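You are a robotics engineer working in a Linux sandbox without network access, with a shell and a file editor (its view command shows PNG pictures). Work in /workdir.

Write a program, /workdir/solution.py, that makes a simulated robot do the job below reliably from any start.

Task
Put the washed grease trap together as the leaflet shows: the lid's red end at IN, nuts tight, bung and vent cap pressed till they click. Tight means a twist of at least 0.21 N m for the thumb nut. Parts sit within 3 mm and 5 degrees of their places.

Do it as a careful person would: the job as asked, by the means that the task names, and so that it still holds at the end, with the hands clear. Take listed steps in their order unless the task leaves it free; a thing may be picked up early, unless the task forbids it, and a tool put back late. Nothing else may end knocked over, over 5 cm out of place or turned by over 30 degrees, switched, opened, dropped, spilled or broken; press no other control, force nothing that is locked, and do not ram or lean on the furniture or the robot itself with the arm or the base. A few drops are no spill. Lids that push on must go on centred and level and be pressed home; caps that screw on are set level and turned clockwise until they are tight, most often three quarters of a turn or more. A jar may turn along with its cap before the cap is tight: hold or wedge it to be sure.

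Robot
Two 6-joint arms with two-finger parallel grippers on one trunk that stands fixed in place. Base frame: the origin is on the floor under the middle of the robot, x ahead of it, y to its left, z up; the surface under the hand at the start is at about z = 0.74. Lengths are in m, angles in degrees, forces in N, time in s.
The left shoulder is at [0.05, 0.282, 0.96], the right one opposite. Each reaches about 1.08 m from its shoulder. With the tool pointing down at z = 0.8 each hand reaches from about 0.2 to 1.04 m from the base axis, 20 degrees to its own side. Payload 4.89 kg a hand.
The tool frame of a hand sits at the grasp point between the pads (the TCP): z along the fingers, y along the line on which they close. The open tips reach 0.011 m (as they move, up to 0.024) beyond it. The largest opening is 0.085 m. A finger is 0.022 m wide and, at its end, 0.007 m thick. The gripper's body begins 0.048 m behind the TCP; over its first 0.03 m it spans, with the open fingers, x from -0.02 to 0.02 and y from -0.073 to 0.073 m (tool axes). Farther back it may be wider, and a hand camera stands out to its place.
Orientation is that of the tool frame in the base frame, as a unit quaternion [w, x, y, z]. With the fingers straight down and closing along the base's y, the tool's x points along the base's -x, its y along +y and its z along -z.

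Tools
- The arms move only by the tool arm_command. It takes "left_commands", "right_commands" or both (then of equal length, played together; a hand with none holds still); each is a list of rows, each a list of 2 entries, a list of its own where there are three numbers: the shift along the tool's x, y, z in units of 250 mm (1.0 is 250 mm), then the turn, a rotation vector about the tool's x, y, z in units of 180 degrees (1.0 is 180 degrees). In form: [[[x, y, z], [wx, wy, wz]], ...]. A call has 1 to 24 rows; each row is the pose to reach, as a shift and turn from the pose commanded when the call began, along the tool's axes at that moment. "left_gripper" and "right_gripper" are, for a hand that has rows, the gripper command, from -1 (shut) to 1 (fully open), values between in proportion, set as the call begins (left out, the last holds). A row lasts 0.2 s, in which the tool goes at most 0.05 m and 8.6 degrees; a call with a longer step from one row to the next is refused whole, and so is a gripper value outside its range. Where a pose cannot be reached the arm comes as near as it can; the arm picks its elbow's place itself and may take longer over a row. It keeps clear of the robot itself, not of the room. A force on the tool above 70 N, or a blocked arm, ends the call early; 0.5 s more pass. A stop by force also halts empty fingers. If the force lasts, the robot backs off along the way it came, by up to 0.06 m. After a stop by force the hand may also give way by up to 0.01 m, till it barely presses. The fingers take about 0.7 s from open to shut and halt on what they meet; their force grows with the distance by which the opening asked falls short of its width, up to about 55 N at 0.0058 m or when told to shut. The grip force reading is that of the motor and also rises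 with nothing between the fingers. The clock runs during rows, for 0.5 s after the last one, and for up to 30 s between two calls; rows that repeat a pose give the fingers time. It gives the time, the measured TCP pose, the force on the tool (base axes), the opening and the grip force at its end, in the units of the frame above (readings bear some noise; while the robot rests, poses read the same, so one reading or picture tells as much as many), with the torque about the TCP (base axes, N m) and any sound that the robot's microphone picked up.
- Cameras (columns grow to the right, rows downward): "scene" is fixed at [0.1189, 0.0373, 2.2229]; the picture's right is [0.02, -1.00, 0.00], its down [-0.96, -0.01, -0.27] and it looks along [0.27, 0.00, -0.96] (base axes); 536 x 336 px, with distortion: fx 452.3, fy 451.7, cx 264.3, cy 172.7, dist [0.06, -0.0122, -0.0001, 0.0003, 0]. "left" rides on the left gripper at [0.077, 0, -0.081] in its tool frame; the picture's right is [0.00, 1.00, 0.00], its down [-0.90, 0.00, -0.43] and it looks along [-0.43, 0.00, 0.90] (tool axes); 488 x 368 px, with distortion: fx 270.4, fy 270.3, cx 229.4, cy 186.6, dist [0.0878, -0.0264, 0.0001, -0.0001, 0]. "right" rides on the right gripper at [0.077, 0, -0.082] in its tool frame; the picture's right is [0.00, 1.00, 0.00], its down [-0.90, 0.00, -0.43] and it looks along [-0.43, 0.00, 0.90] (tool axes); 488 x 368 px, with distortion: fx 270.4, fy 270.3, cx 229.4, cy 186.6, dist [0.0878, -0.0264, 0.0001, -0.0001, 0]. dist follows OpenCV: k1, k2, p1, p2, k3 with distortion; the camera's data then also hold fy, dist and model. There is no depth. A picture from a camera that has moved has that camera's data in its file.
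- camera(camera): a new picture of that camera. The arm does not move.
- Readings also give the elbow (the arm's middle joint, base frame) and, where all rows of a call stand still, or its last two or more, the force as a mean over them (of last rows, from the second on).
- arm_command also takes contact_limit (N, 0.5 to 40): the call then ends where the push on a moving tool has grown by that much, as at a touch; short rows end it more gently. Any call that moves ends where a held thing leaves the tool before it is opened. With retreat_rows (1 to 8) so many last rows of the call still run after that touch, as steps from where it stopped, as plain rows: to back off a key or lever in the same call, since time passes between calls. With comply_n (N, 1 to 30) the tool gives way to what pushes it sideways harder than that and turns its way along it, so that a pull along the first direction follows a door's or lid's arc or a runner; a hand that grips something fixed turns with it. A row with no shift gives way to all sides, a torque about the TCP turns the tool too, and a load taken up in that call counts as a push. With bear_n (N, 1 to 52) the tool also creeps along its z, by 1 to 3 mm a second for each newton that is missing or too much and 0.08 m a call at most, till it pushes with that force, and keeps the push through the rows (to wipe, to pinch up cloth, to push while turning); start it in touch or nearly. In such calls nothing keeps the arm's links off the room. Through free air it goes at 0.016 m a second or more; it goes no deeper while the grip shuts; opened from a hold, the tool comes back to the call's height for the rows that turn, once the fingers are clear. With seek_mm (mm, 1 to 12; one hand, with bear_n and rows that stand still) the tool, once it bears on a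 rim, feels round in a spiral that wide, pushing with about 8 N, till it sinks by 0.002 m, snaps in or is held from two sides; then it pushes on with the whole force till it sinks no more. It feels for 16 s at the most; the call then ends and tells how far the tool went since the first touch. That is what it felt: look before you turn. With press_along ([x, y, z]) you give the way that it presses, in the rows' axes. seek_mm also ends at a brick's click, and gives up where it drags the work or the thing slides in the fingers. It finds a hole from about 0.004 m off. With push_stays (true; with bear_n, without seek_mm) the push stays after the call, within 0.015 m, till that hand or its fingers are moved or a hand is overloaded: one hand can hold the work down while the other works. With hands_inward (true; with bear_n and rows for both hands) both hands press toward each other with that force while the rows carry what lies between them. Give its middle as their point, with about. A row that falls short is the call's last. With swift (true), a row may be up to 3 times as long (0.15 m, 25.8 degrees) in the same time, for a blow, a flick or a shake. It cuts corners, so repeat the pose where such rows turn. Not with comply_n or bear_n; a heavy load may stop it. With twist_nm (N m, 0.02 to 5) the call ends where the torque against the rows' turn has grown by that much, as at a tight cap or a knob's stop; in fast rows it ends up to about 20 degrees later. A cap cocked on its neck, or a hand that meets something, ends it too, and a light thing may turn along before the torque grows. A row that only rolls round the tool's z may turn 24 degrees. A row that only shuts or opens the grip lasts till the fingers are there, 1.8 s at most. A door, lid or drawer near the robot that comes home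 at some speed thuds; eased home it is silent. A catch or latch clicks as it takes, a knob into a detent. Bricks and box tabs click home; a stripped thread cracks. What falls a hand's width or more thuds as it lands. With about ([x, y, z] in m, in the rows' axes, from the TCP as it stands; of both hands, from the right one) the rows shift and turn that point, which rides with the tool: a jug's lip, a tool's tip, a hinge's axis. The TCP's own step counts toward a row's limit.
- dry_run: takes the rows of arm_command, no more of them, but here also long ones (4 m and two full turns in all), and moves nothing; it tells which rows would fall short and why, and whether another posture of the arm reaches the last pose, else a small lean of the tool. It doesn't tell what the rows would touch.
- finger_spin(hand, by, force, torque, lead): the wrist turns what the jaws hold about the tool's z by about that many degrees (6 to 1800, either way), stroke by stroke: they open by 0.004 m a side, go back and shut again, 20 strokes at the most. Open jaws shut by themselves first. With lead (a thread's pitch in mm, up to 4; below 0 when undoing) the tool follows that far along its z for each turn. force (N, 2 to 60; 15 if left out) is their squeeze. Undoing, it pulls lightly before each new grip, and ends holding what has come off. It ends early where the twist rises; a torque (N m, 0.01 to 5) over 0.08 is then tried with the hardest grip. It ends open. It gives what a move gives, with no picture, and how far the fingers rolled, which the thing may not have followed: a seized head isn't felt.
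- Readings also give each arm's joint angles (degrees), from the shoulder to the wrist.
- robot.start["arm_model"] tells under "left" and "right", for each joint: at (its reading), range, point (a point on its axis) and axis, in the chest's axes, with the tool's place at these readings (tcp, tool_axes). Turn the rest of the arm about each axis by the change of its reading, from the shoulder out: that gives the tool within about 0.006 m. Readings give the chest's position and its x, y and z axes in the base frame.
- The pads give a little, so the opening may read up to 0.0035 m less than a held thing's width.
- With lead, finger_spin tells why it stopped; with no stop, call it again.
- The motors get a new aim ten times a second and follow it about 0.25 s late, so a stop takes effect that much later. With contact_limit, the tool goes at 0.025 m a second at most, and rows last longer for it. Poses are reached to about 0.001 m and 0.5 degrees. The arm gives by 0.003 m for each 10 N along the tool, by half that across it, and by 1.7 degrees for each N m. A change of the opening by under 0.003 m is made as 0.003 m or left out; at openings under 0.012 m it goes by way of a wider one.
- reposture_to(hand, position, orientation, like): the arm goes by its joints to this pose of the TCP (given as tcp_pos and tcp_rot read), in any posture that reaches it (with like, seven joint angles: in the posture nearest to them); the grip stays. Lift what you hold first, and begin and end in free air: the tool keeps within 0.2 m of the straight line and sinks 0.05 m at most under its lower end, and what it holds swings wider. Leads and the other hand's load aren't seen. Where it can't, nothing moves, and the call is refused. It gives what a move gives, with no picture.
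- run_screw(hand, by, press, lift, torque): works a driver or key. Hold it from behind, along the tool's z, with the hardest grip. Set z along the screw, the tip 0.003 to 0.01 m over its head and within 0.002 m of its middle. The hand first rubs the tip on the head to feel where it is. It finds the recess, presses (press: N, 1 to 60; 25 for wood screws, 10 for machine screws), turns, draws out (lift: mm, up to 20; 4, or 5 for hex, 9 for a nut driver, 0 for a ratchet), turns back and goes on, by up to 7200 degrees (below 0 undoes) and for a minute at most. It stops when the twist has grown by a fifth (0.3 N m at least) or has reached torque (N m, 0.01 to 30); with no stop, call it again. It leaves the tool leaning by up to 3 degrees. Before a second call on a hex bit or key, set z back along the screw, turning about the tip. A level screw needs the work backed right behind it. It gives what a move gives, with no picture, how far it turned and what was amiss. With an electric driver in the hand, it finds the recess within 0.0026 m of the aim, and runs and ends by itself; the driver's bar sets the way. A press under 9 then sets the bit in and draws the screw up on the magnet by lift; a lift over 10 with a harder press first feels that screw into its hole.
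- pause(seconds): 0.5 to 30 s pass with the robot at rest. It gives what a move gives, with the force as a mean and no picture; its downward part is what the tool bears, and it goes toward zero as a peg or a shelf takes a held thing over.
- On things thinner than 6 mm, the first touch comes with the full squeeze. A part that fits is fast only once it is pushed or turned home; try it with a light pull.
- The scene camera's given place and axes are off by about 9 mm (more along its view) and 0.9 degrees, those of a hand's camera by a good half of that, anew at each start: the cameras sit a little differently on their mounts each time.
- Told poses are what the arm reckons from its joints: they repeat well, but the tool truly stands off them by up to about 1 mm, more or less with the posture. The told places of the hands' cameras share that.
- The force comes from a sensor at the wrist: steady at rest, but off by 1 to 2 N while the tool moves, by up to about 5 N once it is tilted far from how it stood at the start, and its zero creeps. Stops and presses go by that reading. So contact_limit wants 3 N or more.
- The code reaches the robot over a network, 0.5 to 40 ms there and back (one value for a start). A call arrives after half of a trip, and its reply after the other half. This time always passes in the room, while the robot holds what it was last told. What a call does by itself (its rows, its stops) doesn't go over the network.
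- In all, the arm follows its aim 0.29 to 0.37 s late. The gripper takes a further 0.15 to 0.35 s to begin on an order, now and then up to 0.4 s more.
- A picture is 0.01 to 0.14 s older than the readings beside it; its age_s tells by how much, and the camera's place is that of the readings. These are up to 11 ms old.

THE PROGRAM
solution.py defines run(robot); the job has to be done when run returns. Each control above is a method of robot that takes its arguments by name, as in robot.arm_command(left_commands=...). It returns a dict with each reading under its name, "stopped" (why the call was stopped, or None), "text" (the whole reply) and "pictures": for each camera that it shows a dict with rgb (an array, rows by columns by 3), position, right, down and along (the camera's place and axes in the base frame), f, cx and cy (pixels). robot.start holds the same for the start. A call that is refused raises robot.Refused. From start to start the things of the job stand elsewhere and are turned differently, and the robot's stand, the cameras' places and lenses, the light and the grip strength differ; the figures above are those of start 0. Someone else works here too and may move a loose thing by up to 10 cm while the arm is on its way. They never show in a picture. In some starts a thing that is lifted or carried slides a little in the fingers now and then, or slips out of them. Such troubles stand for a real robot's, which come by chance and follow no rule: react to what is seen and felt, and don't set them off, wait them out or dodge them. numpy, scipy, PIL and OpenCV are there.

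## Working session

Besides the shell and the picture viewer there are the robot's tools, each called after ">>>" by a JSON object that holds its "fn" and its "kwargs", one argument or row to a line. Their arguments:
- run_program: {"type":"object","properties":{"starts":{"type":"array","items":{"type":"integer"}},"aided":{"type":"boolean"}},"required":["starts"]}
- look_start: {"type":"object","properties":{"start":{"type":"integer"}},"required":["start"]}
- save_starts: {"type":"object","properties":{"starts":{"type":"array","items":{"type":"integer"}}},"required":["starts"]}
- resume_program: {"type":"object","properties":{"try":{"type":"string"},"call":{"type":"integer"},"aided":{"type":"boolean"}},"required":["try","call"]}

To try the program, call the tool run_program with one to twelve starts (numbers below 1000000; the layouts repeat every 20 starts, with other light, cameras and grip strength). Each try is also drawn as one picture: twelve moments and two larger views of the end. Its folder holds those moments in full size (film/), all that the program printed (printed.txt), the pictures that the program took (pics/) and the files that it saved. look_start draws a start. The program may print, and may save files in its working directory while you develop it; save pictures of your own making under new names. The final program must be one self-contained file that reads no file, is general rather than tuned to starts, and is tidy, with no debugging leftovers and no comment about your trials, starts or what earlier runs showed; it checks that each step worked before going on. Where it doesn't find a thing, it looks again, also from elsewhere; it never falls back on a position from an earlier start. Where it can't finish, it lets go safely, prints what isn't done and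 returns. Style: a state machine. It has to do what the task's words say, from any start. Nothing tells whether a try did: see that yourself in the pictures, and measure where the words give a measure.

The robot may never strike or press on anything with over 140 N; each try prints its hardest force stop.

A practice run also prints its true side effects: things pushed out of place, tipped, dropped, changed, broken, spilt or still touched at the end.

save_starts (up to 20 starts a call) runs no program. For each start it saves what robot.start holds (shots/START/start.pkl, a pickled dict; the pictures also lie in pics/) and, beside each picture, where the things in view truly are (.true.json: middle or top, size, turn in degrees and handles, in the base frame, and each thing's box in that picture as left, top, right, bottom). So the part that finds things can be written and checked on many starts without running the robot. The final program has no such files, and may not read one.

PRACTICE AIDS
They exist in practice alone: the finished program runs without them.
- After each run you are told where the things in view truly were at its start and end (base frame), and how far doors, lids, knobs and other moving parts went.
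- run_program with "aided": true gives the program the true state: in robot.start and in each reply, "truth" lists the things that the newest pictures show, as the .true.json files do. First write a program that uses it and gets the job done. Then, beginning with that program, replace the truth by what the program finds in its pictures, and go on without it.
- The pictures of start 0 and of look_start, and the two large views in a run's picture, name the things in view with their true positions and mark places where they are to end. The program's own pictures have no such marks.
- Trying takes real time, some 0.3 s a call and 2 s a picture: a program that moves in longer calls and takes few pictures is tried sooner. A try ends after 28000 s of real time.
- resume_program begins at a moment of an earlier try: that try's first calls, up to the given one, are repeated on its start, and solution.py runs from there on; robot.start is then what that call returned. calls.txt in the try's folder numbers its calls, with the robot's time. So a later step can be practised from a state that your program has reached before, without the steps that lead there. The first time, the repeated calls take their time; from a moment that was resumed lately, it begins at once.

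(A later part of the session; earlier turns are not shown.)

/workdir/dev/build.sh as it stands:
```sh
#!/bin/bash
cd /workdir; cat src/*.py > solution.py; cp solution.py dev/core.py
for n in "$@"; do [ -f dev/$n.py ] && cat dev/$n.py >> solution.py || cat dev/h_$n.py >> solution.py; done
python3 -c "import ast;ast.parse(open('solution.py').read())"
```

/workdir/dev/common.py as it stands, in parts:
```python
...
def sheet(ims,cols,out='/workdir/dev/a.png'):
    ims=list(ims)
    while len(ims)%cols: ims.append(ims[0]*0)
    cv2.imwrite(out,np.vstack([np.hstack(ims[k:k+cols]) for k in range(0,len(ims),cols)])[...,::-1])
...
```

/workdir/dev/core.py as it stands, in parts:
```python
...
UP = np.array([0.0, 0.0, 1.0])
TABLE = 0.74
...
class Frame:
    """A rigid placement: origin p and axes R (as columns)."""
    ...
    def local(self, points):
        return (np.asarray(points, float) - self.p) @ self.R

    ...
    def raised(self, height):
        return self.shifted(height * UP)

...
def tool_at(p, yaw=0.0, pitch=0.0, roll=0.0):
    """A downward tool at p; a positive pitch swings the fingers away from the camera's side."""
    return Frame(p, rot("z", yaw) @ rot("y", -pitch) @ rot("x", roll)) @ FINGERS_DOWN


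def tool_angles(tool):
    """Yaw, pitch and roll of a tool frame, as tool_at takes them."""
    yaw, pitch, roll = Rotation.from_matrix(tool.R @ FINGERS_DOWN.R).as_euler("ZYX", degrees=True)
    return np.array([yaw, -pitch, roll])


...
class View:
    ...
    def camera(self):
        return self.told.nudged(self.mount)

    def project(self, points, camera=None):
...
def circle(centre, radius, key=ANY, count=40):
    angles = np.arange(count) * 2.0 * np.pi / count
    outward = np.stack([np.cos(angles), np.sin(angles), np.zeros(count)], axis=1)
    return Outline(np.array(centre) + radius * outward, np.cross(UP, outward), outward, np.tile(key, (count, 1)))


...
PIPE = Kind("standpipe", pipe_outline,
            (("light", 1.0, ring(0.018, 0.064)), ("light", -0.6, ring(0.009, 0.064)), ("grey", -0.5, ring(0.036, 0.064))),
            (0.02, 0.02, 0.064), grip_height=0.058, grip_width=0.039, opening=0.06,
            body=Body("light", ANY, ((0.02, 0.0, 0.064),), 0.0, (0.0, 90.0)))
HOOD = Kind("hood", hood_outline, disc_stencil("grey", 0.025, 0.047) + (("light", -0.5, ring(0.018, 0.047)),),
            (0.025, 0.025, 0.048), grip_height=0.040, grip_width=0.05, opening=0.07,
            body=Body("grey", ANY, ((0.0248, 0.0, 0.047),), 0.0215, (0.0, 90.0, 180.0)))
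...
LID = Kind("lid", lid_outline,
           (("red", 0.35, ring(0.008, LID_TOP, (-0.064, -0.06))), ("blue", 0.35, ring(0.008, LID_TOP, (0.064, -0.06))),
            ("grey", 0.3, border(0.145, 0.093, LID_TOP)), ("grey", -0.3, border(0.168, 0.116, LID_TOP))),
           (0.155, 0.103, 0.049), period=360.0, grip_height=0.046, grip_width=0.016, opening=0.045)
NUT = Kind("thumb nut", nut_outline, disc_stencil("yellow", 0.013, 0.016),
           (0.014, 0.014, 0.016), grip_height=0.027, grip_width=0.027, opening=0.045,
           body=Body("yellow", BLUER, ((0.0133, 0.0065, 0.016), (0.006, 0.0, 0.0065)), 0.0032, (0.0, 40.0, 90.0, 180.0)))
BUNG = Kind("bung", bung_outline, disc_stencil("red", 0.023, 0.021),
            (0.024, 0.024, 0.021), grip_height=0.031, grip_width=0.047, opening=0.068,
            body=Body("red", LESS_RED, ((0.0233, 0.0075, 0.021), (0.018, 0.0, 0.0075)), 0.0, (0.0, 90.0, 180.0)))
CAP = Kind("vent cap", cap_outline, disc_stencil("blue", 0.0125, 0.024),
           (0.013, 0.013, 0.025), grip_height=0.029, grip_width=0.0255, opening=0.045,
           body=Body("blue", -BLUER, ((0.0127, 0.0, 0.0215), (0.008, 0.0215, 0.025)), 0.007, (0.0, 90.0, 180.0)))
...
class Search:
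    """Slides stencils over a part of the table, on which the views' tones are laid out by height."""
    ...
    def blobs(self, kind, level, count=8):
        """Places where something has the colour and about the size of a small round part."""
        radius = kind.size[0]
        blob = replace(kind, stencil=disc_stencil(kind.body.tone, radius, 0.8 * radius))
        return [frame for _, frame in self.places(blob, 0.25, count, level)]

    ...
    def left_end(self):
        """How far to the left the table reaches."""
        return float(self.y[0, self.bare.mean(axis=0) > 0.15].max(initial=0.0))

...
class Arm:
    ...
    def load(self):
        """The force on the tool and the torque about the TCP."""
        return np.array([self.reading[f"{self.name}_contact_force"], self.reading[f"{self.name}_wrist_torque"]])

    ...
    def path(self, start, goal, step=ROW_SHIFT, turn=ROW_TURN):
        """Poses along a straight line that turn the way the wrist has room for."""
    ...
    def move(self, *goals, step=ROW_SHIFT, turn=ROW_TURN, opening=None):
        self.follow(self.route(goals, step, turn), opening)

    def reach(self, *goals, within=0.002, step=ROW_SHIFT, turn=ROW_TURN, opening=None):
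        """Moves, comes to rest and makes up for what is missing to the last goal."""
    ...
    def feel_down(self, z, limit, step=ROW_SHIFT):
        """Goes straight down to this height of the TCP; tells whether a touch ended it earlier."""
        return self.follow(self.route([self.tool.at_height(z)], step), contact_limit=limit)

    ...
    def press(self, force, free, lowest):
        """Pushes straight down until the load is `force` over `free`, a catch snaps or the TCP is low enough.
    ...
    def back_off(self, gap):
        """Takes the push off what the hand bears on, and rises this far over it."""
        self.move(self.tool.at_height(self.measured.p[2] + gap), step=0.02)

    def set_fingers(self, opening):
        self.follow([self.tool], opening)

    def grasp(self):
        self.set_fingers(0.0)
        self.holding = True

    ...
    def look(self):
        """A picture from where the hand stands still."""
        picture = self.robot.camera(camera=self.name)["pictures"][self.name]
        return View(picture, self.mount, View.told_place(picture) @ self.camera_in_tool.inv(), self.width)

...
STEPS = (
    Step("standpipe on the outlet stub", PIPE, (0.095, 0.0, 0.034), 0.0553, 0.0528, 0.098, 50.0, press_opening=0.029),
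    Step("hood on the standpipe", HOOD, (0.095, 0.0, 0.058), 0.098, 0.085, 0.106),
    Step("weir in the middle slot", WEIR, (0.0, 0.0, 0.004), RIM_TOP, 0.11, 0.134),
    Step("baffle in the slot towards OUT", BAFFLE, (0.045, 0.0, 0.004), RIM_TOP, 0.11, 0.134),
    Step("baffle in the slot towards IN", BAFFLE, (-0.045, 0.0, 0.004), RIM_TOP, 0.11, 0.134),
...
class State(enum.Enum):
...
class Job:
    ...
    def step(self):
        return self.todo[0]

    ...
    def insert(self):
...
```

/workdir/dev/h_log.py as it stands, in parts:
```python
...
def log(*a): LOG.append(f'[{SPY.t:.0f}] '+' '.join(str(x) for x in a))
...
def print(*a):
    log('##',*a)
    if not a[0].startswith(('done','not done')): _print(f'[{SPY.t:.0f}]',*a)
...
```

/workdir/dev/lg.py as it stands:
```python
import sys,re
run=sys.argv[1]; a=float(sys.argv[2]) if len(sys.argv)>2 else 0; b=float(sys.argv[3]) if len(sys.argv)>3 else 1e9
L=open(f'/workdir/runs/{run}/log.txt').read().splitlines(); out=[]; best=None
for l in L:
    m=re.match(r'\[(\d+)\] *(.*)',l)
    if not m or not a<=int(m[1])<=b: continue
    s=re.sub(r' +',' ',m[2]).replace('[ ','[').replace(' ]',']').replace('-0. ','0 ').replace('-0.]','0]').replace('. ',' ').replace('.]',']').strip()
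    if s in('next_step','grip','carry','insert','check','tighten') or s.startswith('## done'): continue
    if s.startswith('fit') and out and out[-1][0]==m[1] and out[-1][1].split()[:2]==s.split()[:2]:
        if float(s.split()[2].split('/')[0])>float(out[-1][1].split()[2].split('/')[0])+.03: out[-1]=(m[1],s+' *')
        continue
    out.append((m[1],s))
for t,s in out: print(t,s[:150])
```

```bash
cd /workdir && head -c 1500 runs/026_start408/calls.txt; echo; cat > /tmp/a.py <<'E'
import pickle,numpy as np
np.set_printoptions(precision=3,suppress=True)
d=pickle.load(open('/workdir/shots/0/start.pkl','rb'))
for h in ('left','right'):
    m=d['arm_model'][h]
    for k,v in m.items(): print(h,k,np.array(v).round(3).tolist())
E
dev/py /tmp/a.py
```

```text
1 3.1 s arm_command
2 5.3 s arm_command
3 5.3 s camera
4 7.0 s arm_command
5 7.0 s camera
6 10.1 s arm_command
7 10.1 s camera
8 13.2 s arm_command
9 13.2 s camera
10 16.2 s arm_command
11 16.2 s camera
12 19.0 s arm_command
13 21.4 s arm_command
14 21.4 s camera
15 23.1 s arm_command
16 23.1 s camera
17 26.3 s arm_command
18 26.4 s camera
19 29.4 s arm_command
20 29.4 s camera
21 32.4 s arm_command
22 32.4 s camera
23 39.7 s arm_command
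24 41.0 s arm_command
25 42.3 s arm_command
26 42.3 s camera
27 45.9 s arm_command
28 47.3 s arm_command
29 48.5 s arm_command
30 48.5 s camera
31 48.8 s dry_run
32 51.6 s arm_command
33 59.9 s arm_command
34 61.1 s arm_command
35 61.1 s camera
36 61.1 s dry_run
37 62.6 s arm_command
38 65.6 s arm_command
39 73.9 s arm_command
40 75.1 s arm_command
41 75.1 s camera
42 75.1 s dry_run
43 76.6 s arm_command
44 81.4 s arm_command
45 89.7 s arm_command
46 90.9 s arm_command
47 90.9 s camera
48 93.9 s arm_command
49 96.7 s arm_command
50 96.7 s dry_run
51 97.3 s dry_run
52 97.8 s dry_run
53 98.3 s dry_run
54 98.9 s dry_run
55 99.5 s dry_run
56 100.0 s dry_run
57 100.5 s dry_run
58 101.1 s dry_run
59 101.6 s dry_run
60 102.2 s dry_run
61 102.7 s dry_run
62 103.9 s arm_command
63 106.9 s arm_command
64 106.9 s camera
65 108.6 s arm_command
66 108.6 s camera
67 111.6 s arm_command
68 114.0 s arm_command
69 114.0 s camera
70 115.7 s arm_command
71 115.7 s camera
72 118.5 s arm_command
73 118.5 s dry_run
74 121.7 s arm_command
75 130.0 s arm_command
76 
left at [4.13, 21.35, 0.0, 81.06, 102.33, 90.03, 4.15]
left range [[-170.0, 170.0], [-95.0, 112.0], [0.0, 0.0], [2.0, 164.0], [-66.0, 273.0], [-170.0, 170.0], [-175.0, 175.0]]
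left point [[0.06, 0.42, 0.0], [0.05, 0.282, 0.0], [0.05, 0.282, 0.0], [0.214, 0.402, 0.396], [0.596, 0.374, 0.312], [0.586, 0.248, 0.312], [0.686, 0.24, 0.212]]
left axis [[0.0, 0.0, -1.0], [0.072, 0.997, 0.0], [0.0, 0.0, 0.0], [0.072, 0.997, 0.0], [-0.072, -0.997, 0.0], [0.997, -0.072, -0.001], [0.001, -0.001, 1.0]]Traceback (most recent call last):
  File "/tmp/a.py", line 6, in <module>
    for k,v in m.items(): print(h,k,np.array(v).round(3).tolist())
                                    ~~~~~~~~~~~~~~~~~^^^
numpy._core._exceptions._UFuncOutputCastingError: Cannot cast ufunc 'multiply' output from dtype('float64') to dtype('bool') with casting rule 'same_kind'
```

View /workdir/runs/026_start419/film.png

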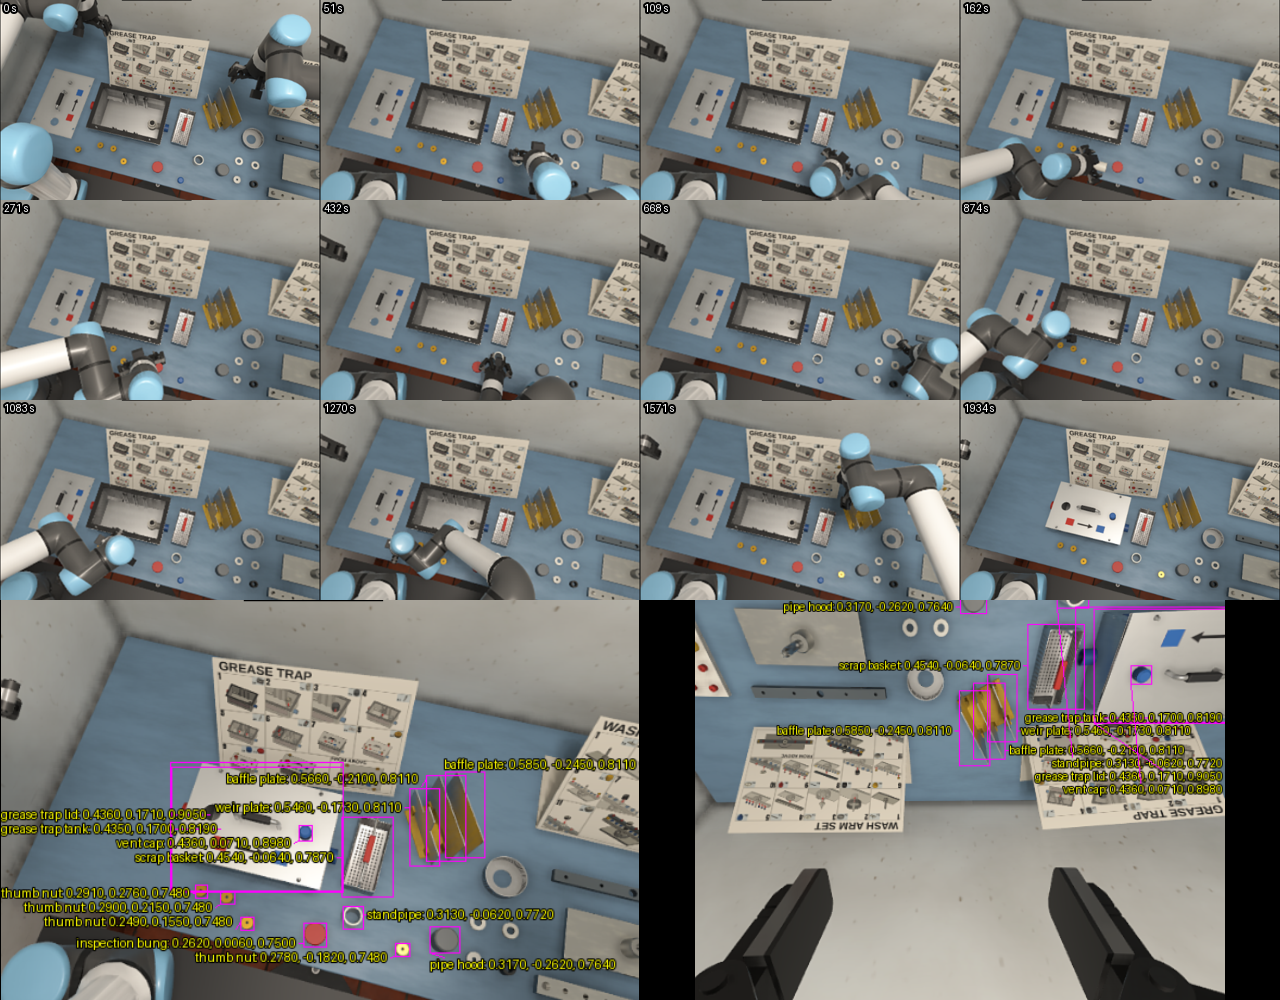

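```bash
cd /workdir && python3 dev/lg.py 026_start419 200 345 | cut -c1-220; awk '$2>=320 && $2<=336' runs/026_start419/calls.txt
```

```text
200 stock [('lid', 445, 516), ('baske', 454, -64), ('rack', 589, -263), ('bung', 261, 6), ('hood', 317, -262), ('thumb', 251, 365), ('thumb', 500, -189), 
200 examine
241 lies standpipe 90.0 0.40/242 at [246.1 60 740] yaw -89 views 3 err [0.1 -25] true tilt 90 z 0.759
241 examine
280 lies standpipe 90.0 0.44/246 at [245.9 66.3 740] yaw 90 views 3 err [-0.1 -18.7] true tilt 90 z 0.759
280 examine
324 lies standpipe 0.0 0.09/246 at [370.1 -398.8 740] yaw 0 views 3 err [124.1 -483.8] true tilt 90 z 0.759
324 examine
333 STOP stopped in row 19 (left hand): the force on the tool passed its limit at 125 N (the readings are from after the stop); the commanded pose is now 
333 ## standpipe: stopped in row 19 (left hand): the force on the tool passed its limit at 125 N (the readings are from after the stop); the commanded pos
333 recover
333 survey
344 stock [('lid', 445, 516), ('baske', 454, -65), ('rack', 559, -209), ('bung', 261, 5), ('hood', 318, -262), ('thumb', 291, 215), ('thumb', 291, 276), (
344 examine
152 322.6 s arm_command
153 323.9 s arm_command
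154 323.9 s camera
155 325.8 s arm_command
156 328.6 s arm_command
157 328.6 s dry_run
158 332.8 s arm_command
```

```bash
cd /workdir && ls runs/026_start419/pics | wc -l; ls runs/026_start419/pics | head -5; ls runs/026_start419/film; cat > /tmp/a.py <<'E'
import sys; sys.path.insert(0,'/workdir/dev')
from common import *
V=load('026_start419')
for v in V:
    if 190<v.t<400: print(round(v.t),v.state,v.hand,v.tool.p,tool_angles(v.tool))
E
dev/py /tmp/a.py; grep -n "^\[344\]" runs/026_start419/log.txt | cut -c1-400
```

```text
346
000_left.json
000_left.png
000_right.json
000_right.png
000_scene.json
00_0s.png
01_51s.png
02_109s.png
03_162s.png
04_271s.png
05_432s.png
06_668s.png
07_874s.png
08_1083s.png
09_1270s.png
10_1571s.png
11_1934s.png
193 survey left [0.4  0.37 1.25] [-0.16  0.3  -0.06]
194 survey left [0.32 0.37 1.26] [ -0.15 -14.73  -0.11]
198 survey right [ 0.32 -0.05  1.26] [  0.36 -15.15   0.11]
200 survey right [ 0.4  -0.05  1.25] [0.37 0.01 0.1 ]
216 examine left [0.24 0.1  0.86] [-39.8   22.01   0.12]
226 examine left [0.28 0.17 0.97] [-114.87   21.92    0.28]
241 examine left [0.24 0.09 0.86] [35.2  22.1  -0.33]
255 examine left [0.25 0.07 0.86] [-43.05  22.08   0.27]
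265 examine left [0.29 0.13 0.97] [-117.84   22.22    0.2 ]
280 examine left [0.24 0.06 0.86] [32.29 22.21 -0.38]
295 examine right [ 0.3  -0.37  0.97] [-20.86  22.02  -0.3 ]
308 examine right [ 0.37 -0.39  0.86] [-95.76  22.1    0.23]
324 examine right [ 0.37 -0.4   0.86] [54.24 22.05 -0.3 ]
338 survey left [0.4  0.17 1.25] [ 0.08 -0.17 -0.3 ]
339 survey left [0.32 0.17 1.26] [  0.11 -15.24   0.08]
343 survey right [ 0.32 -0.25  1.26] [ -0.07 -14.73  -0.1 ]
344 survey right [ 0.4  -0.25  1.25] [-0.04  0.08 -0.03]
360 examine left [0.24 0.09 0.86] [-25.06  21.93  -0.21]
372 examine left [0.25 0.13 0.91] [-100.19   22.23    0.17]
388 examine left [0.24 0.08 0.86] [49.98 21.65 -0.22]
28:[344]    stock [('lid', 445, 516), ('baske', 454, -65), ('rack', 559, -209), ('bung', 261, 5), ('hood', 318, -262), ('thumb', 291, 215), ('thumb', 291, 276), ('thumb', 249, 156), ('thumb', 251, 365), ('vent ', 233, -102)]
29:[344] examine 
```

```bash
cd /workdir && cat dev/t9.py | head -40; grep -m3 "mount" runs/026_start419/log.txt; grep -n "^\[200\]" runs/026_start419/log.txt | cut -c1-400; cat shots/19/*.true.json 2>/dev/null | head -c 600; ls shots/19 shots/19/pics
```

```text
from common import *
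import json,time
TN={'grease trap tank':TANK,'baffle holder':RACK,'standpipe':PIPE,'pipe hood':HOOD,'weir plate':WEIR,'baffle plate':BAFFLE,'scrap basket':BASKET,'grease trap lid':LID,'thumb nut':NUT,'inspection bung':BUNG,'vent cap':CAP}
class Rb: pass
def truth_of(s):
    th=[];seen=[]
    for c in('scene','left','right'):
        j=json.load(open(f'../shots/{s}/pics/000_{c}.true.json')); j=j if isinstance(j,list) else j['things']
        for t in j:
            if t['name'] in TN and t['centre'] not in seen: seen.append(t['centre']); k=TN[t['name']]; th.append(Thing(k,Frame.upright(t['centre'][:2]+[TABLE+k.foot],t['yaw'])))
    return th
def job_of(s):
    r=Rb(); r.start=pickle.load(open(f'../shots/{s}/start.pkl','rb')); J=Job(r); th=truth_of(s)
    J.tank=[t for t in th if t.kind is TANK][0]; J.loose=[t for t in th if t.kind is not TANK]; return J
if __name__=='__main__':
  for s in map(int,sys.argv[1:]):
    J=job_of(s); o=[]; t0=time.time()
    while J.todo:
        st=J.step; k=st.kind; e=k.name[-4:]+':'
        ts=[t for t in J.loose if t.kind is k]
        op=sorted([(p,t) for t in ts for a in J.arms for p in plans(a,t,J.seat,J.obstacles(t))],key=lambda x:x[0].cost)
        if not ts: e+='?'
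        elif not op: e+='FAIL'
        else:
            p,t=op[0]; J.loose.remove(t); cross=t.frame.p[1]*(1 if p.arm.name=='left' else -1)<-0.12
            e+=f"{p.arm.name[0]}{int(p.pitch) or ''}({p.cost:.0f})"
            if cross:
                alt=[q for q,u in op if u is t and q.arm is not p.arm]
                e+=f"X{np.round(t.frame.p[:2],2).tolist()}"+(f"alt{alt[0].pitch:.0f}({alt[0].cost:.0f})" if alt else 'NOALT')
        o.append(e); J.todo.pop(0)
    print(s,' '.join(o),f'{time.time()-t0:.0f}s',flush=True)
[16]    mount [ 2.4 -2.7  1.1 -0.3  0.3  0.3] [435.1 170.2 740. ] -89.1
[32]    mount [ 1.7 -1.6  0.7  0.1  0.1  0. ] [434.9 169.5 740. ] -89.3
16:[200]    stock [('lid', 445, 516), ('baske', 454, -64), ('rack', 589, -263), ('bung', 261, 6), ('hood', 317, -262), ('thumb', 251, 365), ('thumb', 500, -189), ('thumb', 292, 276), ('thumb', 250, 155)]
17:[200] examine 
shots/19:
pics
start.pkl

shots/19/pics:
000_left.json
000_left.png
000_left.true.json
000_right.json
000_right.png
000_right.true.json
000_scene.json
000_scene.png
000_scene.true.json
```

```bash
cd /workdir && cat > /tmp/a.py <<'E'
import sys,os; sys.path.insert(0,'/workdir/dev'); os.chdir('/workdir/dev')
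from t9 import *
V=[v for v in load('026_start419') if 190<v.t<201]
s=Search(V)
print([f.p for f in s.blobs(PIPE,TABLE)], s.left_end())
ims=[cv2.resize((255*v.light**.45).astype(np.uint8),None,fx=1.3,fy=1.3) for v in V]
for im,v in zip(ims,V):
    for f in s.blobs(PIPE,TABLE):
        cv2.circle(im,tuple((v.project(f.p+.02*UP)*1.3).astype(int).tolist()),12,(255,0,255),2)
sheet(ims,2)
E
dev/py /tmp/a.py
```

```text
[array([ 0.67, -0.48,  0.74]), array([0.24, 0.09, 0.74]), array([ 0.37, -0.39,  0.74]), array([ 0.93, -0.07,  0.74]), array([0.47, 0.43, 0.74]), array([0.93, 0.05, 0.74]), array([0.25, 0.06, 0.74]), array([0.31, 0.51, 0.74])] 0.682000000000001
```

View /workdir/dev/a.png

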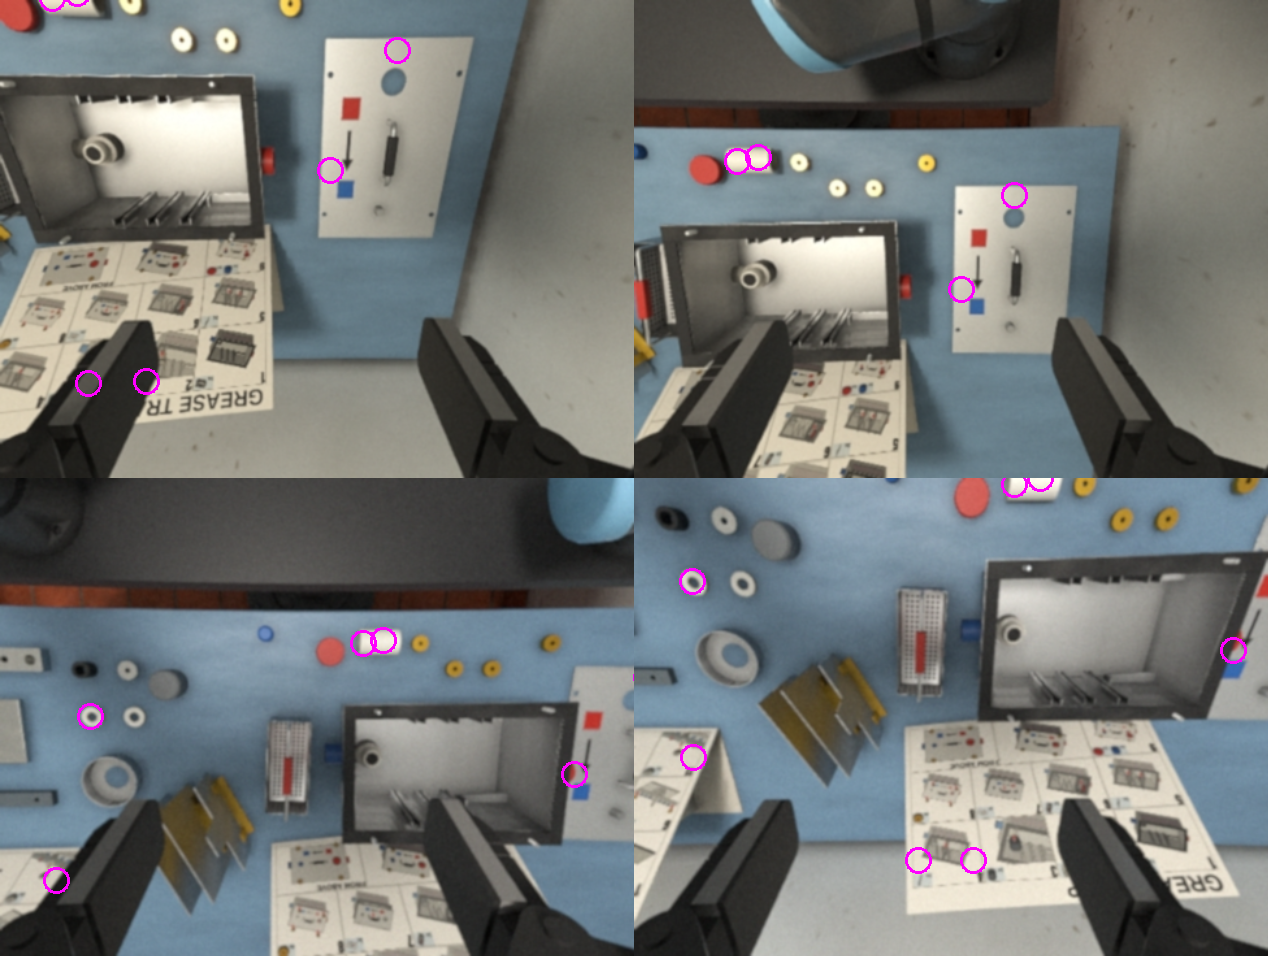

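```bash
cd /workdir && cat > dev/lies.py <<'E'
import sys,os; sys.path.insert(0,'/workdir/dev')
from common import *
KN={k.name:k for k in (PIPE,HOOD,NUT,BUNG,CAP)}
TNM={PIPE:'standpipe',HOOD:'pipe hood',NUT:'thumb nut',BUNG:'inspection bung',CAP:'vent cap'}
def cases(runs):
    for run in runs:
        V=load(run)
        for i,v in enumerate(V):
            if hasattr(v,'lies'):
                n,c,place,t,p,R=v.lies; k=KN[n]; vs=V[i:i+c]
                tr=[q for w in vs for q in w.truth if q['name']==TNM[k]]
                q=min(tr,key=lambda q:np.linalg.norm(np.array(q['centre'])-p)) if tr else None
                if q and np.linalg.norm((np.array(q['centre'])-p)[:2])>.04: q=None
                yield dict(run=run,t=vs[-1].t,kind=k,views=vs,place=Frame(place),said=t,frame=Frame(p,R),true=q)
def crop(v,p,half=0.04,px=200):
    c=v.project(p); d=v.camera.local(p)[2]; s=px/(2*half/d*v.focal[0])
    M=np.array([[-s,0,px/2+s*c[0]],[0,-s,px/2+s*c[1]]])
    return cv2.warpAffine(np.clip(255*v.light**.42,0,255).astype(np.uint8),M,(px,px),flags=cv2.INTER_CUBIC),M
E
cat > /tmp/a.py <<'E'
import sys; sys.path.insert(0,'/workdir/dev')
from lies import *
C=list(cases(['026_start408','026_start415','026_start419']))
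pick=[('408',318),('415',1272),('419',1445),('415',675),('415',778),('415',1632),('415',1726),('415',1925),('408',797),('419',188)]
ims=[]
for s,t in pick:
    c=[c for c in C if c['run'].endswith(s) and abs(c['t']-t)<2][0]
    print(s,t,c['kind'].name,c['true'])
    for v in c['views']: ims.append(crop(v,np.array(c['true']['centre']),max(c['kind'].size)*1.0+.012 if c['kind'] is not PIPE else .05,210)[0])
sheet(ims,6)
E
dev/py /tmp/a.py | cut -c1-260
```

```text
408 318 thumb nut {'name': 'thumb nut', 'centre': [0.271, 0.388, 0.748], 'size': [0.028, 0.028, 0.016], 'yaw': 153.0, 'tilt': 0, 'foot_top_z': [0.74, 0.756]}
415 1272 thumb nut {'name': 'thumb nut', 'centre': [0.504, -0.175, 0.748], 'size': [0.028, 0.028, 0.016], 'yaw': -38.0, 'tilt': 0, 'foot_top_z': [0.74, 0.756]}
419 1445 thumb nut {'name': 'thumb nut', 'centre': [0.403, -0.212, 0.751], 'size': [0.028, 0.028, 0.016], 'yaw': 121.0, 'tilt': 41, 'foot_top_z': [0.733, 0.769]}
415 675 hood {'name': 'pipe hood', 'centre': [0.435, 0.384, 0.764], 'size': [0.05, 0.05, 0.048], 'yaw': -5.0, 'tilt': 180, 'foot_top_z': [0.74, 0.788]}
415 778 hood {'name': 'pipe hood', 'centre': [0.436, -0.061, 0.765], 'size': [0.05, 0.05, 0.048], 'yaw': -120.0, 'tilt': 90, 'foot_top_z': [0.735, 0.794]}
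415 1632 bung {'name': 'inspection bung', 'centre': [0.486, 0.36, 0.764], 'size': [0.048, 0.048, 0.021], 'yaw': -60.0, 'tilt': 90, 'foot_top_z': [0.73, 0.798]}
415 1726 bung {'name': 'inspection bung', 'centre': [0.46, 0.136, 0.75], 'size': [0.048, 0.048, 0.021], 'yaw': 52.0, 'tilt': 0, 'foot_top_z': [0.74, 0.761]}
415 1925 vent cap {'name': 'vent cap', 'centre': [0.449, 0.04, 0.753], 'size': [0.026, 0.026, 0.025], 'yaw': -151.0, 'tilt': 90, 'foot_top_z': [0.735, 0.771]}
408 797 vent cap {'name': 'vent cap', 'centre': [0.326, -0.011, 0.753], 'size': [0.026, 0.026, 0.025], 'yaw': -150.0, 'tilt': 87, 'foot_top_z': [0.735, 0.77]}
419 188 standpipe {'name': 'standpipe', 'centre': [0.246, 0.085, 0.759], 'size': [0.04, 0.04, 0.064], 'yaw': 180.0, 'tilt': 90, 'foot_top_z': [0.731, 0.788]}
```

View /workdir/dev/a.png

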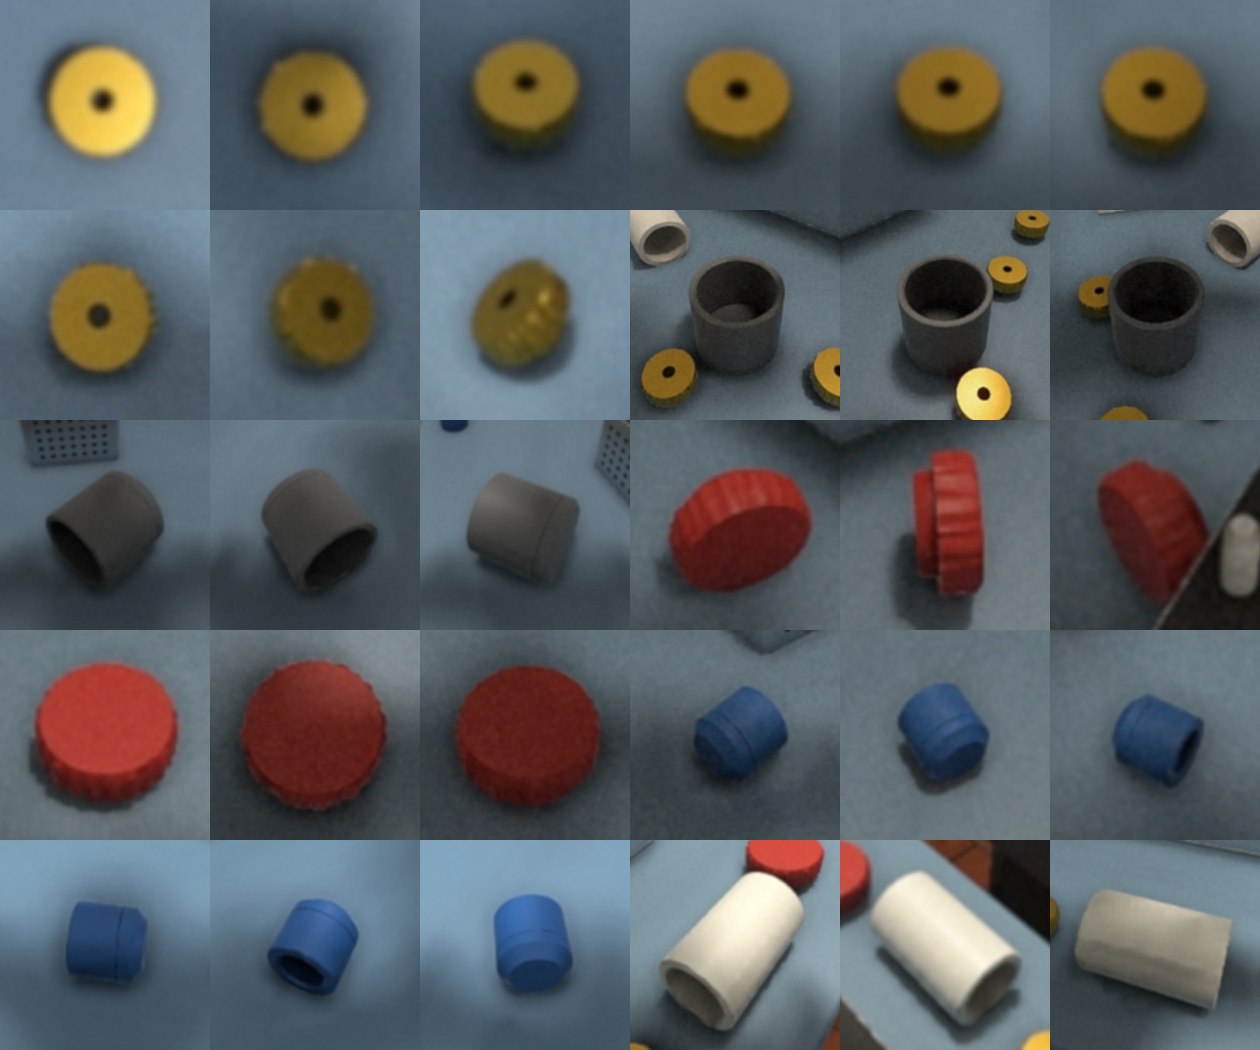

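```bash
cd /workdir && python3 dev/lg.py 026_start408 1385 1560 | cut -c1-170; echo; for s in 026_start415 026_start419 021_start404 021_start405 021_start406 021_start407 021_start412 021_start414 021_start418; do grep "press" runs/$s/log.txt | tail -2 | sed -E 's/ +/ /g' | cut -c1-130; done
```

```text
1387 press 20.0 [99.2 -1.7 174.9] F=[1 -1.1 19.4] T=[10.3 -5.5 3]
1395 feel True [100.4 -0.5 195.6] F=[-0.9 -0.4 0.8] T=[9.6 -11.6 0] aim 188.2
1412 press 50.0 [100.8 -0.9 195.3] F=[0.6 -0.7 50.1] T=[-2.6 -30.2 -2]
1413 ## vent cap: it has not clicked
1413 recover
1414 inspect
1419 fit lid 0.83/321 d=[-0.5 -1 0] -0.1 err [-2.1 0.6 0] 0.2
1427 feel True [100.7 -0.2 195.6] F=[-0.3 -0.9 0.9] T=[15.1 -2.3 1] aim 188.2
1450 press 50.0 [101.1 -0.6 195.2] F=[1.1 -0.9 50.7] T=[4.1 -21.8 4]
1451 ## vent cap: it has not clicked
1451 recover
1452 inspect
1457 fit lid 0.83/321 d=[0.5 -0.2 0] -0.1 err [-1.8 0.2 0] 0.1
1465 feel True [99 0.1 195.6] F=[0.1 -0.6 0.4] T=[6.8 3.3 3] aim 188.2
1480 press 50.0 [99.5 -0.3 195.3] F=[-0.7 -0.7 49.8] T=[-10.6 -7.5 5]
1481 ## vent cap: it has not clicked
1481 recover
1482 inspect
1488 fit lid 0.78/322 d=[0.3 -0.1 0] -0.0 err [-1.9 0.9 0] 0.1
1495 feel True [100.6 0.2 195.5] F=[0.6 -0.4 1] T=[2.7 6.1 4] aim 188.2
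1512 press 50.0 [101 -0.2 195.2] F=[-0.3 -1.2 49.8] T=[-9.4 -11.5 4]
1513 ## vent cap: it has not clicked
1513 recover
1514 inspect
1519 fit lid 0.81/320 d=[0.4 0.2 0] 0.0 err [-1.9 0.4 0] 0.1
1527 feel True [99.6 0.1 195.5] F=[0.3 -0.6 1.1] T=[8.8 4.4 2] aim 188.2
1545 press 50.0 [100 -0.3 195.2] F=[-0.3 -1.1 50.4] T=[-1.8 -3.1 -1]
1546 ## vent cap: it has not clicked
1546 recover
1547 withdraw

[2119] press 20.0 [ 98.2 1.7 175.1] F=[ 1.6 0.1 16.9] T=[ 9.1 18.5 2. ] snap
[2133] press 4.0 [100.5 0.5 193.9] F=[0.5 0.3 3.9] T=[11. 5.2 2. ] 
[1918] press 20.0 [ 99. -0.5 174.8] F=[ 1.3 -4.1 18.2] T=[13.1 21.9 4. ] snap
[1929] press 4.0 [ 99.9 0.1 193.9] F=[-0.1 -1.6 7.1] T=[ 9.1 10.9 -2. ] 
[1580] press 20.0 [ 99.7 -0.3 174.3] F=[ 3.5 -1.2 16.1] T=[-19.6 10. 5. ] snap
[1595] press 4.0 [ 99.4 -0.1 193.2] F=[ 0.8 -0.3 4.6] T=[-5.8 15.7 3. ] 
[1553] press 20.0 [101.1 -0.4 174.2] F=[ 1.8 -1.5 19.5] T=[ -6. -23. -1.] snap
[1563] press 4.0 [ 99.3 -0.1 194.2] F=[-0. -0.9 4.2] T=[ 8. -6. 2.] 
[1568] press 20.0 [ 99. 0.4 174.3] F=[ 3.3 0.8 -1.1] T=[17.7 -5.9 3. ] snap
[1579] press 4.0 [ 99.1 -0.7 194. ] F=[-1. -1. 4.9] T=[ 8.6 -7.5 2. ] 
[1682] press 20.0 [ 99.5 -0.4 175.3] F=[-0.9 0.5 19.8] T=[12.7 -4.1 -1. ] 
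[1696] press 50.0 [ 99.1 0.5 193.4] F=[-5. 4.2 29.1] T=[14.5 5.8 -2. ] snap
[1574] press 20.0 [100.2 -0.9 174. ] F=[ 2.1 -2.4 19.8] T=[-27.5 -8.4 0. ] snap
[1588] press 4.0 [ 98.7 0.2 193.9] F=[-0.8 -0.5 5.1] T=[-0.4 -6. 1. ] 
[1574] press 20.0 [100.2 -1. 174.4] F=[ 0.8 -0.5 17.8] T=[ -9.7 -11.3 4. ] snap
[1586] press 4.0 [100.1 -0.1 194.3] F=[ 0.1 -0.7 5.5] T=[ 9. -0.7 3. ] 
[1668] press 20.0 [ 99.2 -0.7 174.6] F=[-1.5 1.2 19.6] T=[-2.8 5.1 6. ] 
[1685] press 50.0 [ 99.6 -0.8 193.3] F=[-2.4 -1.8 23.3] T=[-9.6 12.3 5. ] snap
```

```bash
cd /workdir && grep -E "press|approach" runs/021_start408/log.txt | sed -E 's/ +/ /g' | cut -c1-120 | tail -24; python3 dev/lg.py 026_start408 1339 1390 | cut -c1-150
```

```text
[1100] press 4.0 [-109.9 -94.2 185.4] F=[-0.8 -0.2 4.5] T=[ 3.5 -11.9 -2. ] 
[1101] approach thumb nut 3 tight
[1145] press 6.0 [-112.4 93.4 185.3] F=[-0.4 0.2 4.6] T=[-3.7 -7.2 3. ] 
[1158] press 6.0 [-113.3 94.6 185.1] F=[-0.9 -0.2 4.3] T=[ 2.5 -9.9 0. ] 
[1171] press 6.0 [-111. 93.2 183.8] F=[ 4.3 -2.3 6.3] T=[ -1.8 -24.1 1. ] 
[1183] press 6.0 [-113.3 92.7 185.3] F=[-0.8 -0. 5.4] T=[ 1.5 -9.9 1. ] 
[1194] press 6.0 [-111.8 94.7 184.9] F=[-1. 0.3 4.8] T=[ 4.3 -6.8 0. ] 
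[1205] press 6.0 [-115.5 94.8 185.3] F=[-1.2 -0.3 4.7] T=[ 4.7 -13.8 0. ] 
[1214] press 6.0 [-110.2 92.7 178.3] F=[-1.1 0.5 -0.5] T=[ -1.5 -11.1 1. ] 
[1416] press 4.0 [-109.8 93.7 184.9] F=[ 0.1 -0.4 6.5] T=[-10.2 3.5 -1. ] 
[1416] approach thumb nut 4 tight
[1454] press 6.0 [111.7 -95.4 182. ] F=[2. 1.7 2. ] T=[-13.6 -8.6 -1. ] 
[1645] press 4.0 [109.7 -94.1 184.9] F=[-1.2 -0.3 7. ] T=[-15.7 -7.7 -2. ] 
[1646] approach bung clicked in
[1688] press 6.0 [-98.3 0.7 170.8] F=[ 0.2 -0.1 0.7] T=[-21.2 -17. -2. ] 
[1692] press 20.0 [-98.3 0.9 170.1] F=[ 3.4 -5.7 22.4] T=[-26.1 -19.3 -1. ] 
[1709] press 50.0 [-100.3 -0. 182.9] F=[ 0.7 -4.3 22.6] T=[-43.1 0.9 -3. ] snap
[1710] approach vent cap clicked on
[1755] press 20.0 [ 99.2 -1. 175.3] F=[ 0.3 -1.6 19.1] T=[-4.1 1.8 2. ] 
[1774] press 50.0 [100.7 -0.7 195.2] F=[ 9.7 -7.2 50.5] T=[-17.1 -17.9 4. ] 
[1800] press 50.0 [ 99.8 0.9 195.4] F=[ 8.8 -6.6 50.2] T=[-22.7 -27.2 4. ] 
[1824] press 50.0 [ 99.6 0.3 195.4] F=[ 9.5 -6.6 48.6] T=[-23.2 -16.2 3. ] 
[1849] press 50.0 [100. -0.5 195.1] F=[ 8.9 -6.7 48.7] T=[-16.1 -18.8 4. ] 
[1875] press 50.0 [ 99.6 0.7 195.1] F=[ 8.7 -4.6 49.7] T=[-17.6 -8.9 4. ] 
1339 lies vent cap 0.0 0.90/162 at [292.1 385.4 740] yaw 0 views 3 err [0.1 0.4] true tilt 0 z 0.752
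1339 examine
1339 approach vent cap clicked on
1345 plan right yaw 60 pitch 0.0 cost 7
1359 fit cap 0.94/51 d=[1.9 -0.7 0] 0.0 err [-0.8 -1.9 -0.5]
1363 fit cap 0.73/50 d=[0.1 0.3 0] 0.0 err [-1.1 -1.9 -0.5]
1371 fit cap 0.93/27 d=[1.3 -1.3 -1] 0.0 err [-2.5 -2.1 0.6]
1371 fit lid 0.79/120 d=[0.7 2 0] -0.2 err [-1.7 -2.4 0] 0.3
1375 feel False [99.2 -1.6 210.8] F=[0 -0.3 -0.2] T=[4.8 4.2 2] aim 211.0
1375 fit cap 1.00/27 d=[0.3 0 -0.5] 0.0 err [-2.4 -2 1.3]
1381 feel True [100.1 -2.2 187.1] F=[-0.7 -0.2 -1] T=[4.3 -6.8 1] aim 182.5
1382 press 6.0 [99.9 -2.2 185.2] F=[-0.3 -0.1 -0.9] T=[3 0.1 2]
1383 feel True [99.7 -1.9 175.2] F=[-0.3 -1.1 0.3] T=[13.1 -1.4 3] aim 163.5
1387 press 20.0 [99.2 -1.7 174.9] F=[1 -1.1 19.4] T=[10.3 -5.5 3]
```

```bash
cd /workdir && cat > dev/x3.py <<'E'
def machine(J,state,until):
    while state not in until:
        try: state=getattr(J,state.name.lower())()
        except (Setback,J.robot.Refused) as e: print(f'{J.step.kind.name}: {e}'); return None
    return state
def tell(J,tag):
    J.arm.look(); T={t['name']:t for t in SPY.truth}
    log(tag,[(n[-3:],T[n]['centre'],T[n]['tilt'],T[n]['foot_top_z']) for n in('vent cap','grease trap lid') if n in T])
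def go(J):
    J.todo=[s for s in STEPS if s.kind in(LID,CAP)]
    machine(J,State.FIND_TANK,(State.END,))
    if not J.todo: return
    a=J.arm; tell(J,'first')
    free=a.load; a.sounds=''; z=a.tool.p[2]-.04; a.feel_down(z,4.)
    for f in (55.,60.,64.): a.press(f,free,z)
    a.back_off(.03); tell(J,'hard')
    if 'snap' in a.sounds: return
    top=J.seat
    for k,(dx,dy) in enumerate(((0,0),(.0015,0),(-.0015,0),(0,.0015),(0,-.0015))):
        t=tool_at(top((dx,dy,CAP.grip_height)),tool_angles(a.tool)[0]); a.reach(t.raised(.03),opening=CAP.opening); a.reach(t,within=.001); a.grasp(); log('width',a.width,a.load)
        a.move(t.raised(.005),step=.002); log('lifted',a.load); free=a.load; a.feel_down(t.p[2]-.005,4.); a.press(35.,free,t.p[2]-.005); a.back_off(0.); a.set_fingers(CAP.opening); a.move(t.raised(.04)); tell(J,f'reseat {k}')
        if 'snap' in a.sounds: return
E
dev/build.sh log res x3
```

```text
(no output)
```

>>> {"fn": "run_program", "kwargs": {
  "starts": [408],
  "aided": true
}}

```text
start 408: the program ran to its end; ended at 177 s after 112 calls; force stops 0; side effects: none; picture: runs/027_start408/film.png
truly, at the start (base frame, m): grease trap tank middle [0.473, 0.267, 0.819], turned -93.0 degrees; baffle plate middle [0.549, -0.168, 0.811], turned -111.0 degrees; weir plate middle [0.564, -0.129, 0.811], turned -111.0 degrees; baffle plate middle [0.535, -0.206, 0.811], turned -111.0 degrees; scrap basket middle [0.491, 0.005, 0.787], turned 104.0 degrees; standpipe middle [0.338, -0.206, 0.772], turned 87.0 degrees; pipe hood middle [0.286, -0.107, 0.764], turned -4.0 degrees; grease trap lid middle [0.393, 0.603, 0.764], turned 1.0 degrees; thumb nut middle [0.271, 0.388, 0.748], turned 153.0 degrees; thumb nut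 middle [0.321, 0.218, 0.748], turned 27.0 degrees; thumb nut middle [0.254, 0.267, 0.748], turned 180.0 degrees; thumb nut middle [0.319, 0.159, 0.748], turned -178.0 degrees; inspection bung middle [0.286, 0.1, 0.75], turned 82.0 degrees; vent cap middle [0.239, 0.163, 0.752], turned -166.0 degrees; baffle holder middle [0.55, -0.167, 0.758], turned -111.0 degrees; grease trap leaflet middle [0.733, 0.19, 0.873], turned -85.0 degrees
truly, at the end (base frame, m): grease trap tank middle [0.473, 0.267, 0.819], turned -93.0 degrees; baffle plate middle [0.549, -0.168, 0.811], turned -111.0 degrees; weir plate middle [0.564, -0.129, 0.811], turned -111.0 degrees; baffle plate middle [0.535, -0.206, 0.811], turned -111.0 degrees; scrap basket middle [0.491, 0.005, 0.787], turned 104.0 degrees; standpipe middle [0.338, -0.206, 0.772], turned 87.0 degrees; pipe hood middle [0.286, -0.107, 0.764], turned -4.0 degrees; grease trap lid middle [0.473, 0.268, 0.905], turned -93.0 degrees; thumb nut middle [0.271, 0.388, 0.748], turned 153.0 degrees; thumb nut middle [0.321, 0.218, 0.748], turned 27.0 degrees; thumb nut middle [0.254, 0.267, 0.748], turned 180.0 degrees; thumb nut middle [0.319, 0.159, 0.748], turned -178.0 degrees; inspection bung middle [0.286, 0.1, 0.75], turned 82.0 degrees; vent cap middle [0.468, 0.168, 0.898], turned 176.0 degrees
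```

```bash
cd /workdir && python3 dev/lg.py 027_start408 110 200 | cut -c1-170
```

```text
122 fit cap 0.95/50 d=[0.9 -1 0] 0.0 err [-1.4 -1.7 -0.5]
130 fit cap 0.69/50 d=[0.2 -0.1 0] 0.0 err [-1.4 -2 -0.5]
138 fit cap 0.93/28 d=[1 -1.3 -1.2] 0.0 err [-1.9 -1.8 1.1]
138 fit lid 0.78/122 d=[0.1 2.2 0] -0.1 err [-2.1 -1.7 0] 0.2
142 feel False [99.9 -2.6 212] F=[0.5 -0.8 0.2] T=[10.6 7.5 3] aim 211.6
142 fit cap 1.00/28 d=[0.3 -0.1 -0.4] 0.0 err [-2.5 -1.9 1.4]
150 feel True [100.5 -2.1 187.2] F=[0.2 -0.3 0.1] T=[2.8 4.1 0] aim 183.0
152 press 6.0 [100.7 -2.7 185.6] F=[-0.2 1.1 0.9] T=[12.4 12.6 1]
153 feel True [100.3 -2.8 175.6] F=[0.1 -0.2 1.5] T=[2.8 4.1 0] aim 164.0
159 press 20.0 [99.9 -2.5 175.2] F=[2 -0.4 20.9] T=[-2.7 -7.1 -1]
167 feel True [100.3 0.3 195.8] F=[-0.1 -0.2 1.7] T=[6.9 2.3 1] aim 188.2
171 press 50.0 [100 0.3 194.2] F=[3.1 -1.1 22.5] T=[-9.4 -12.5 1] snap
172 withdraw
```

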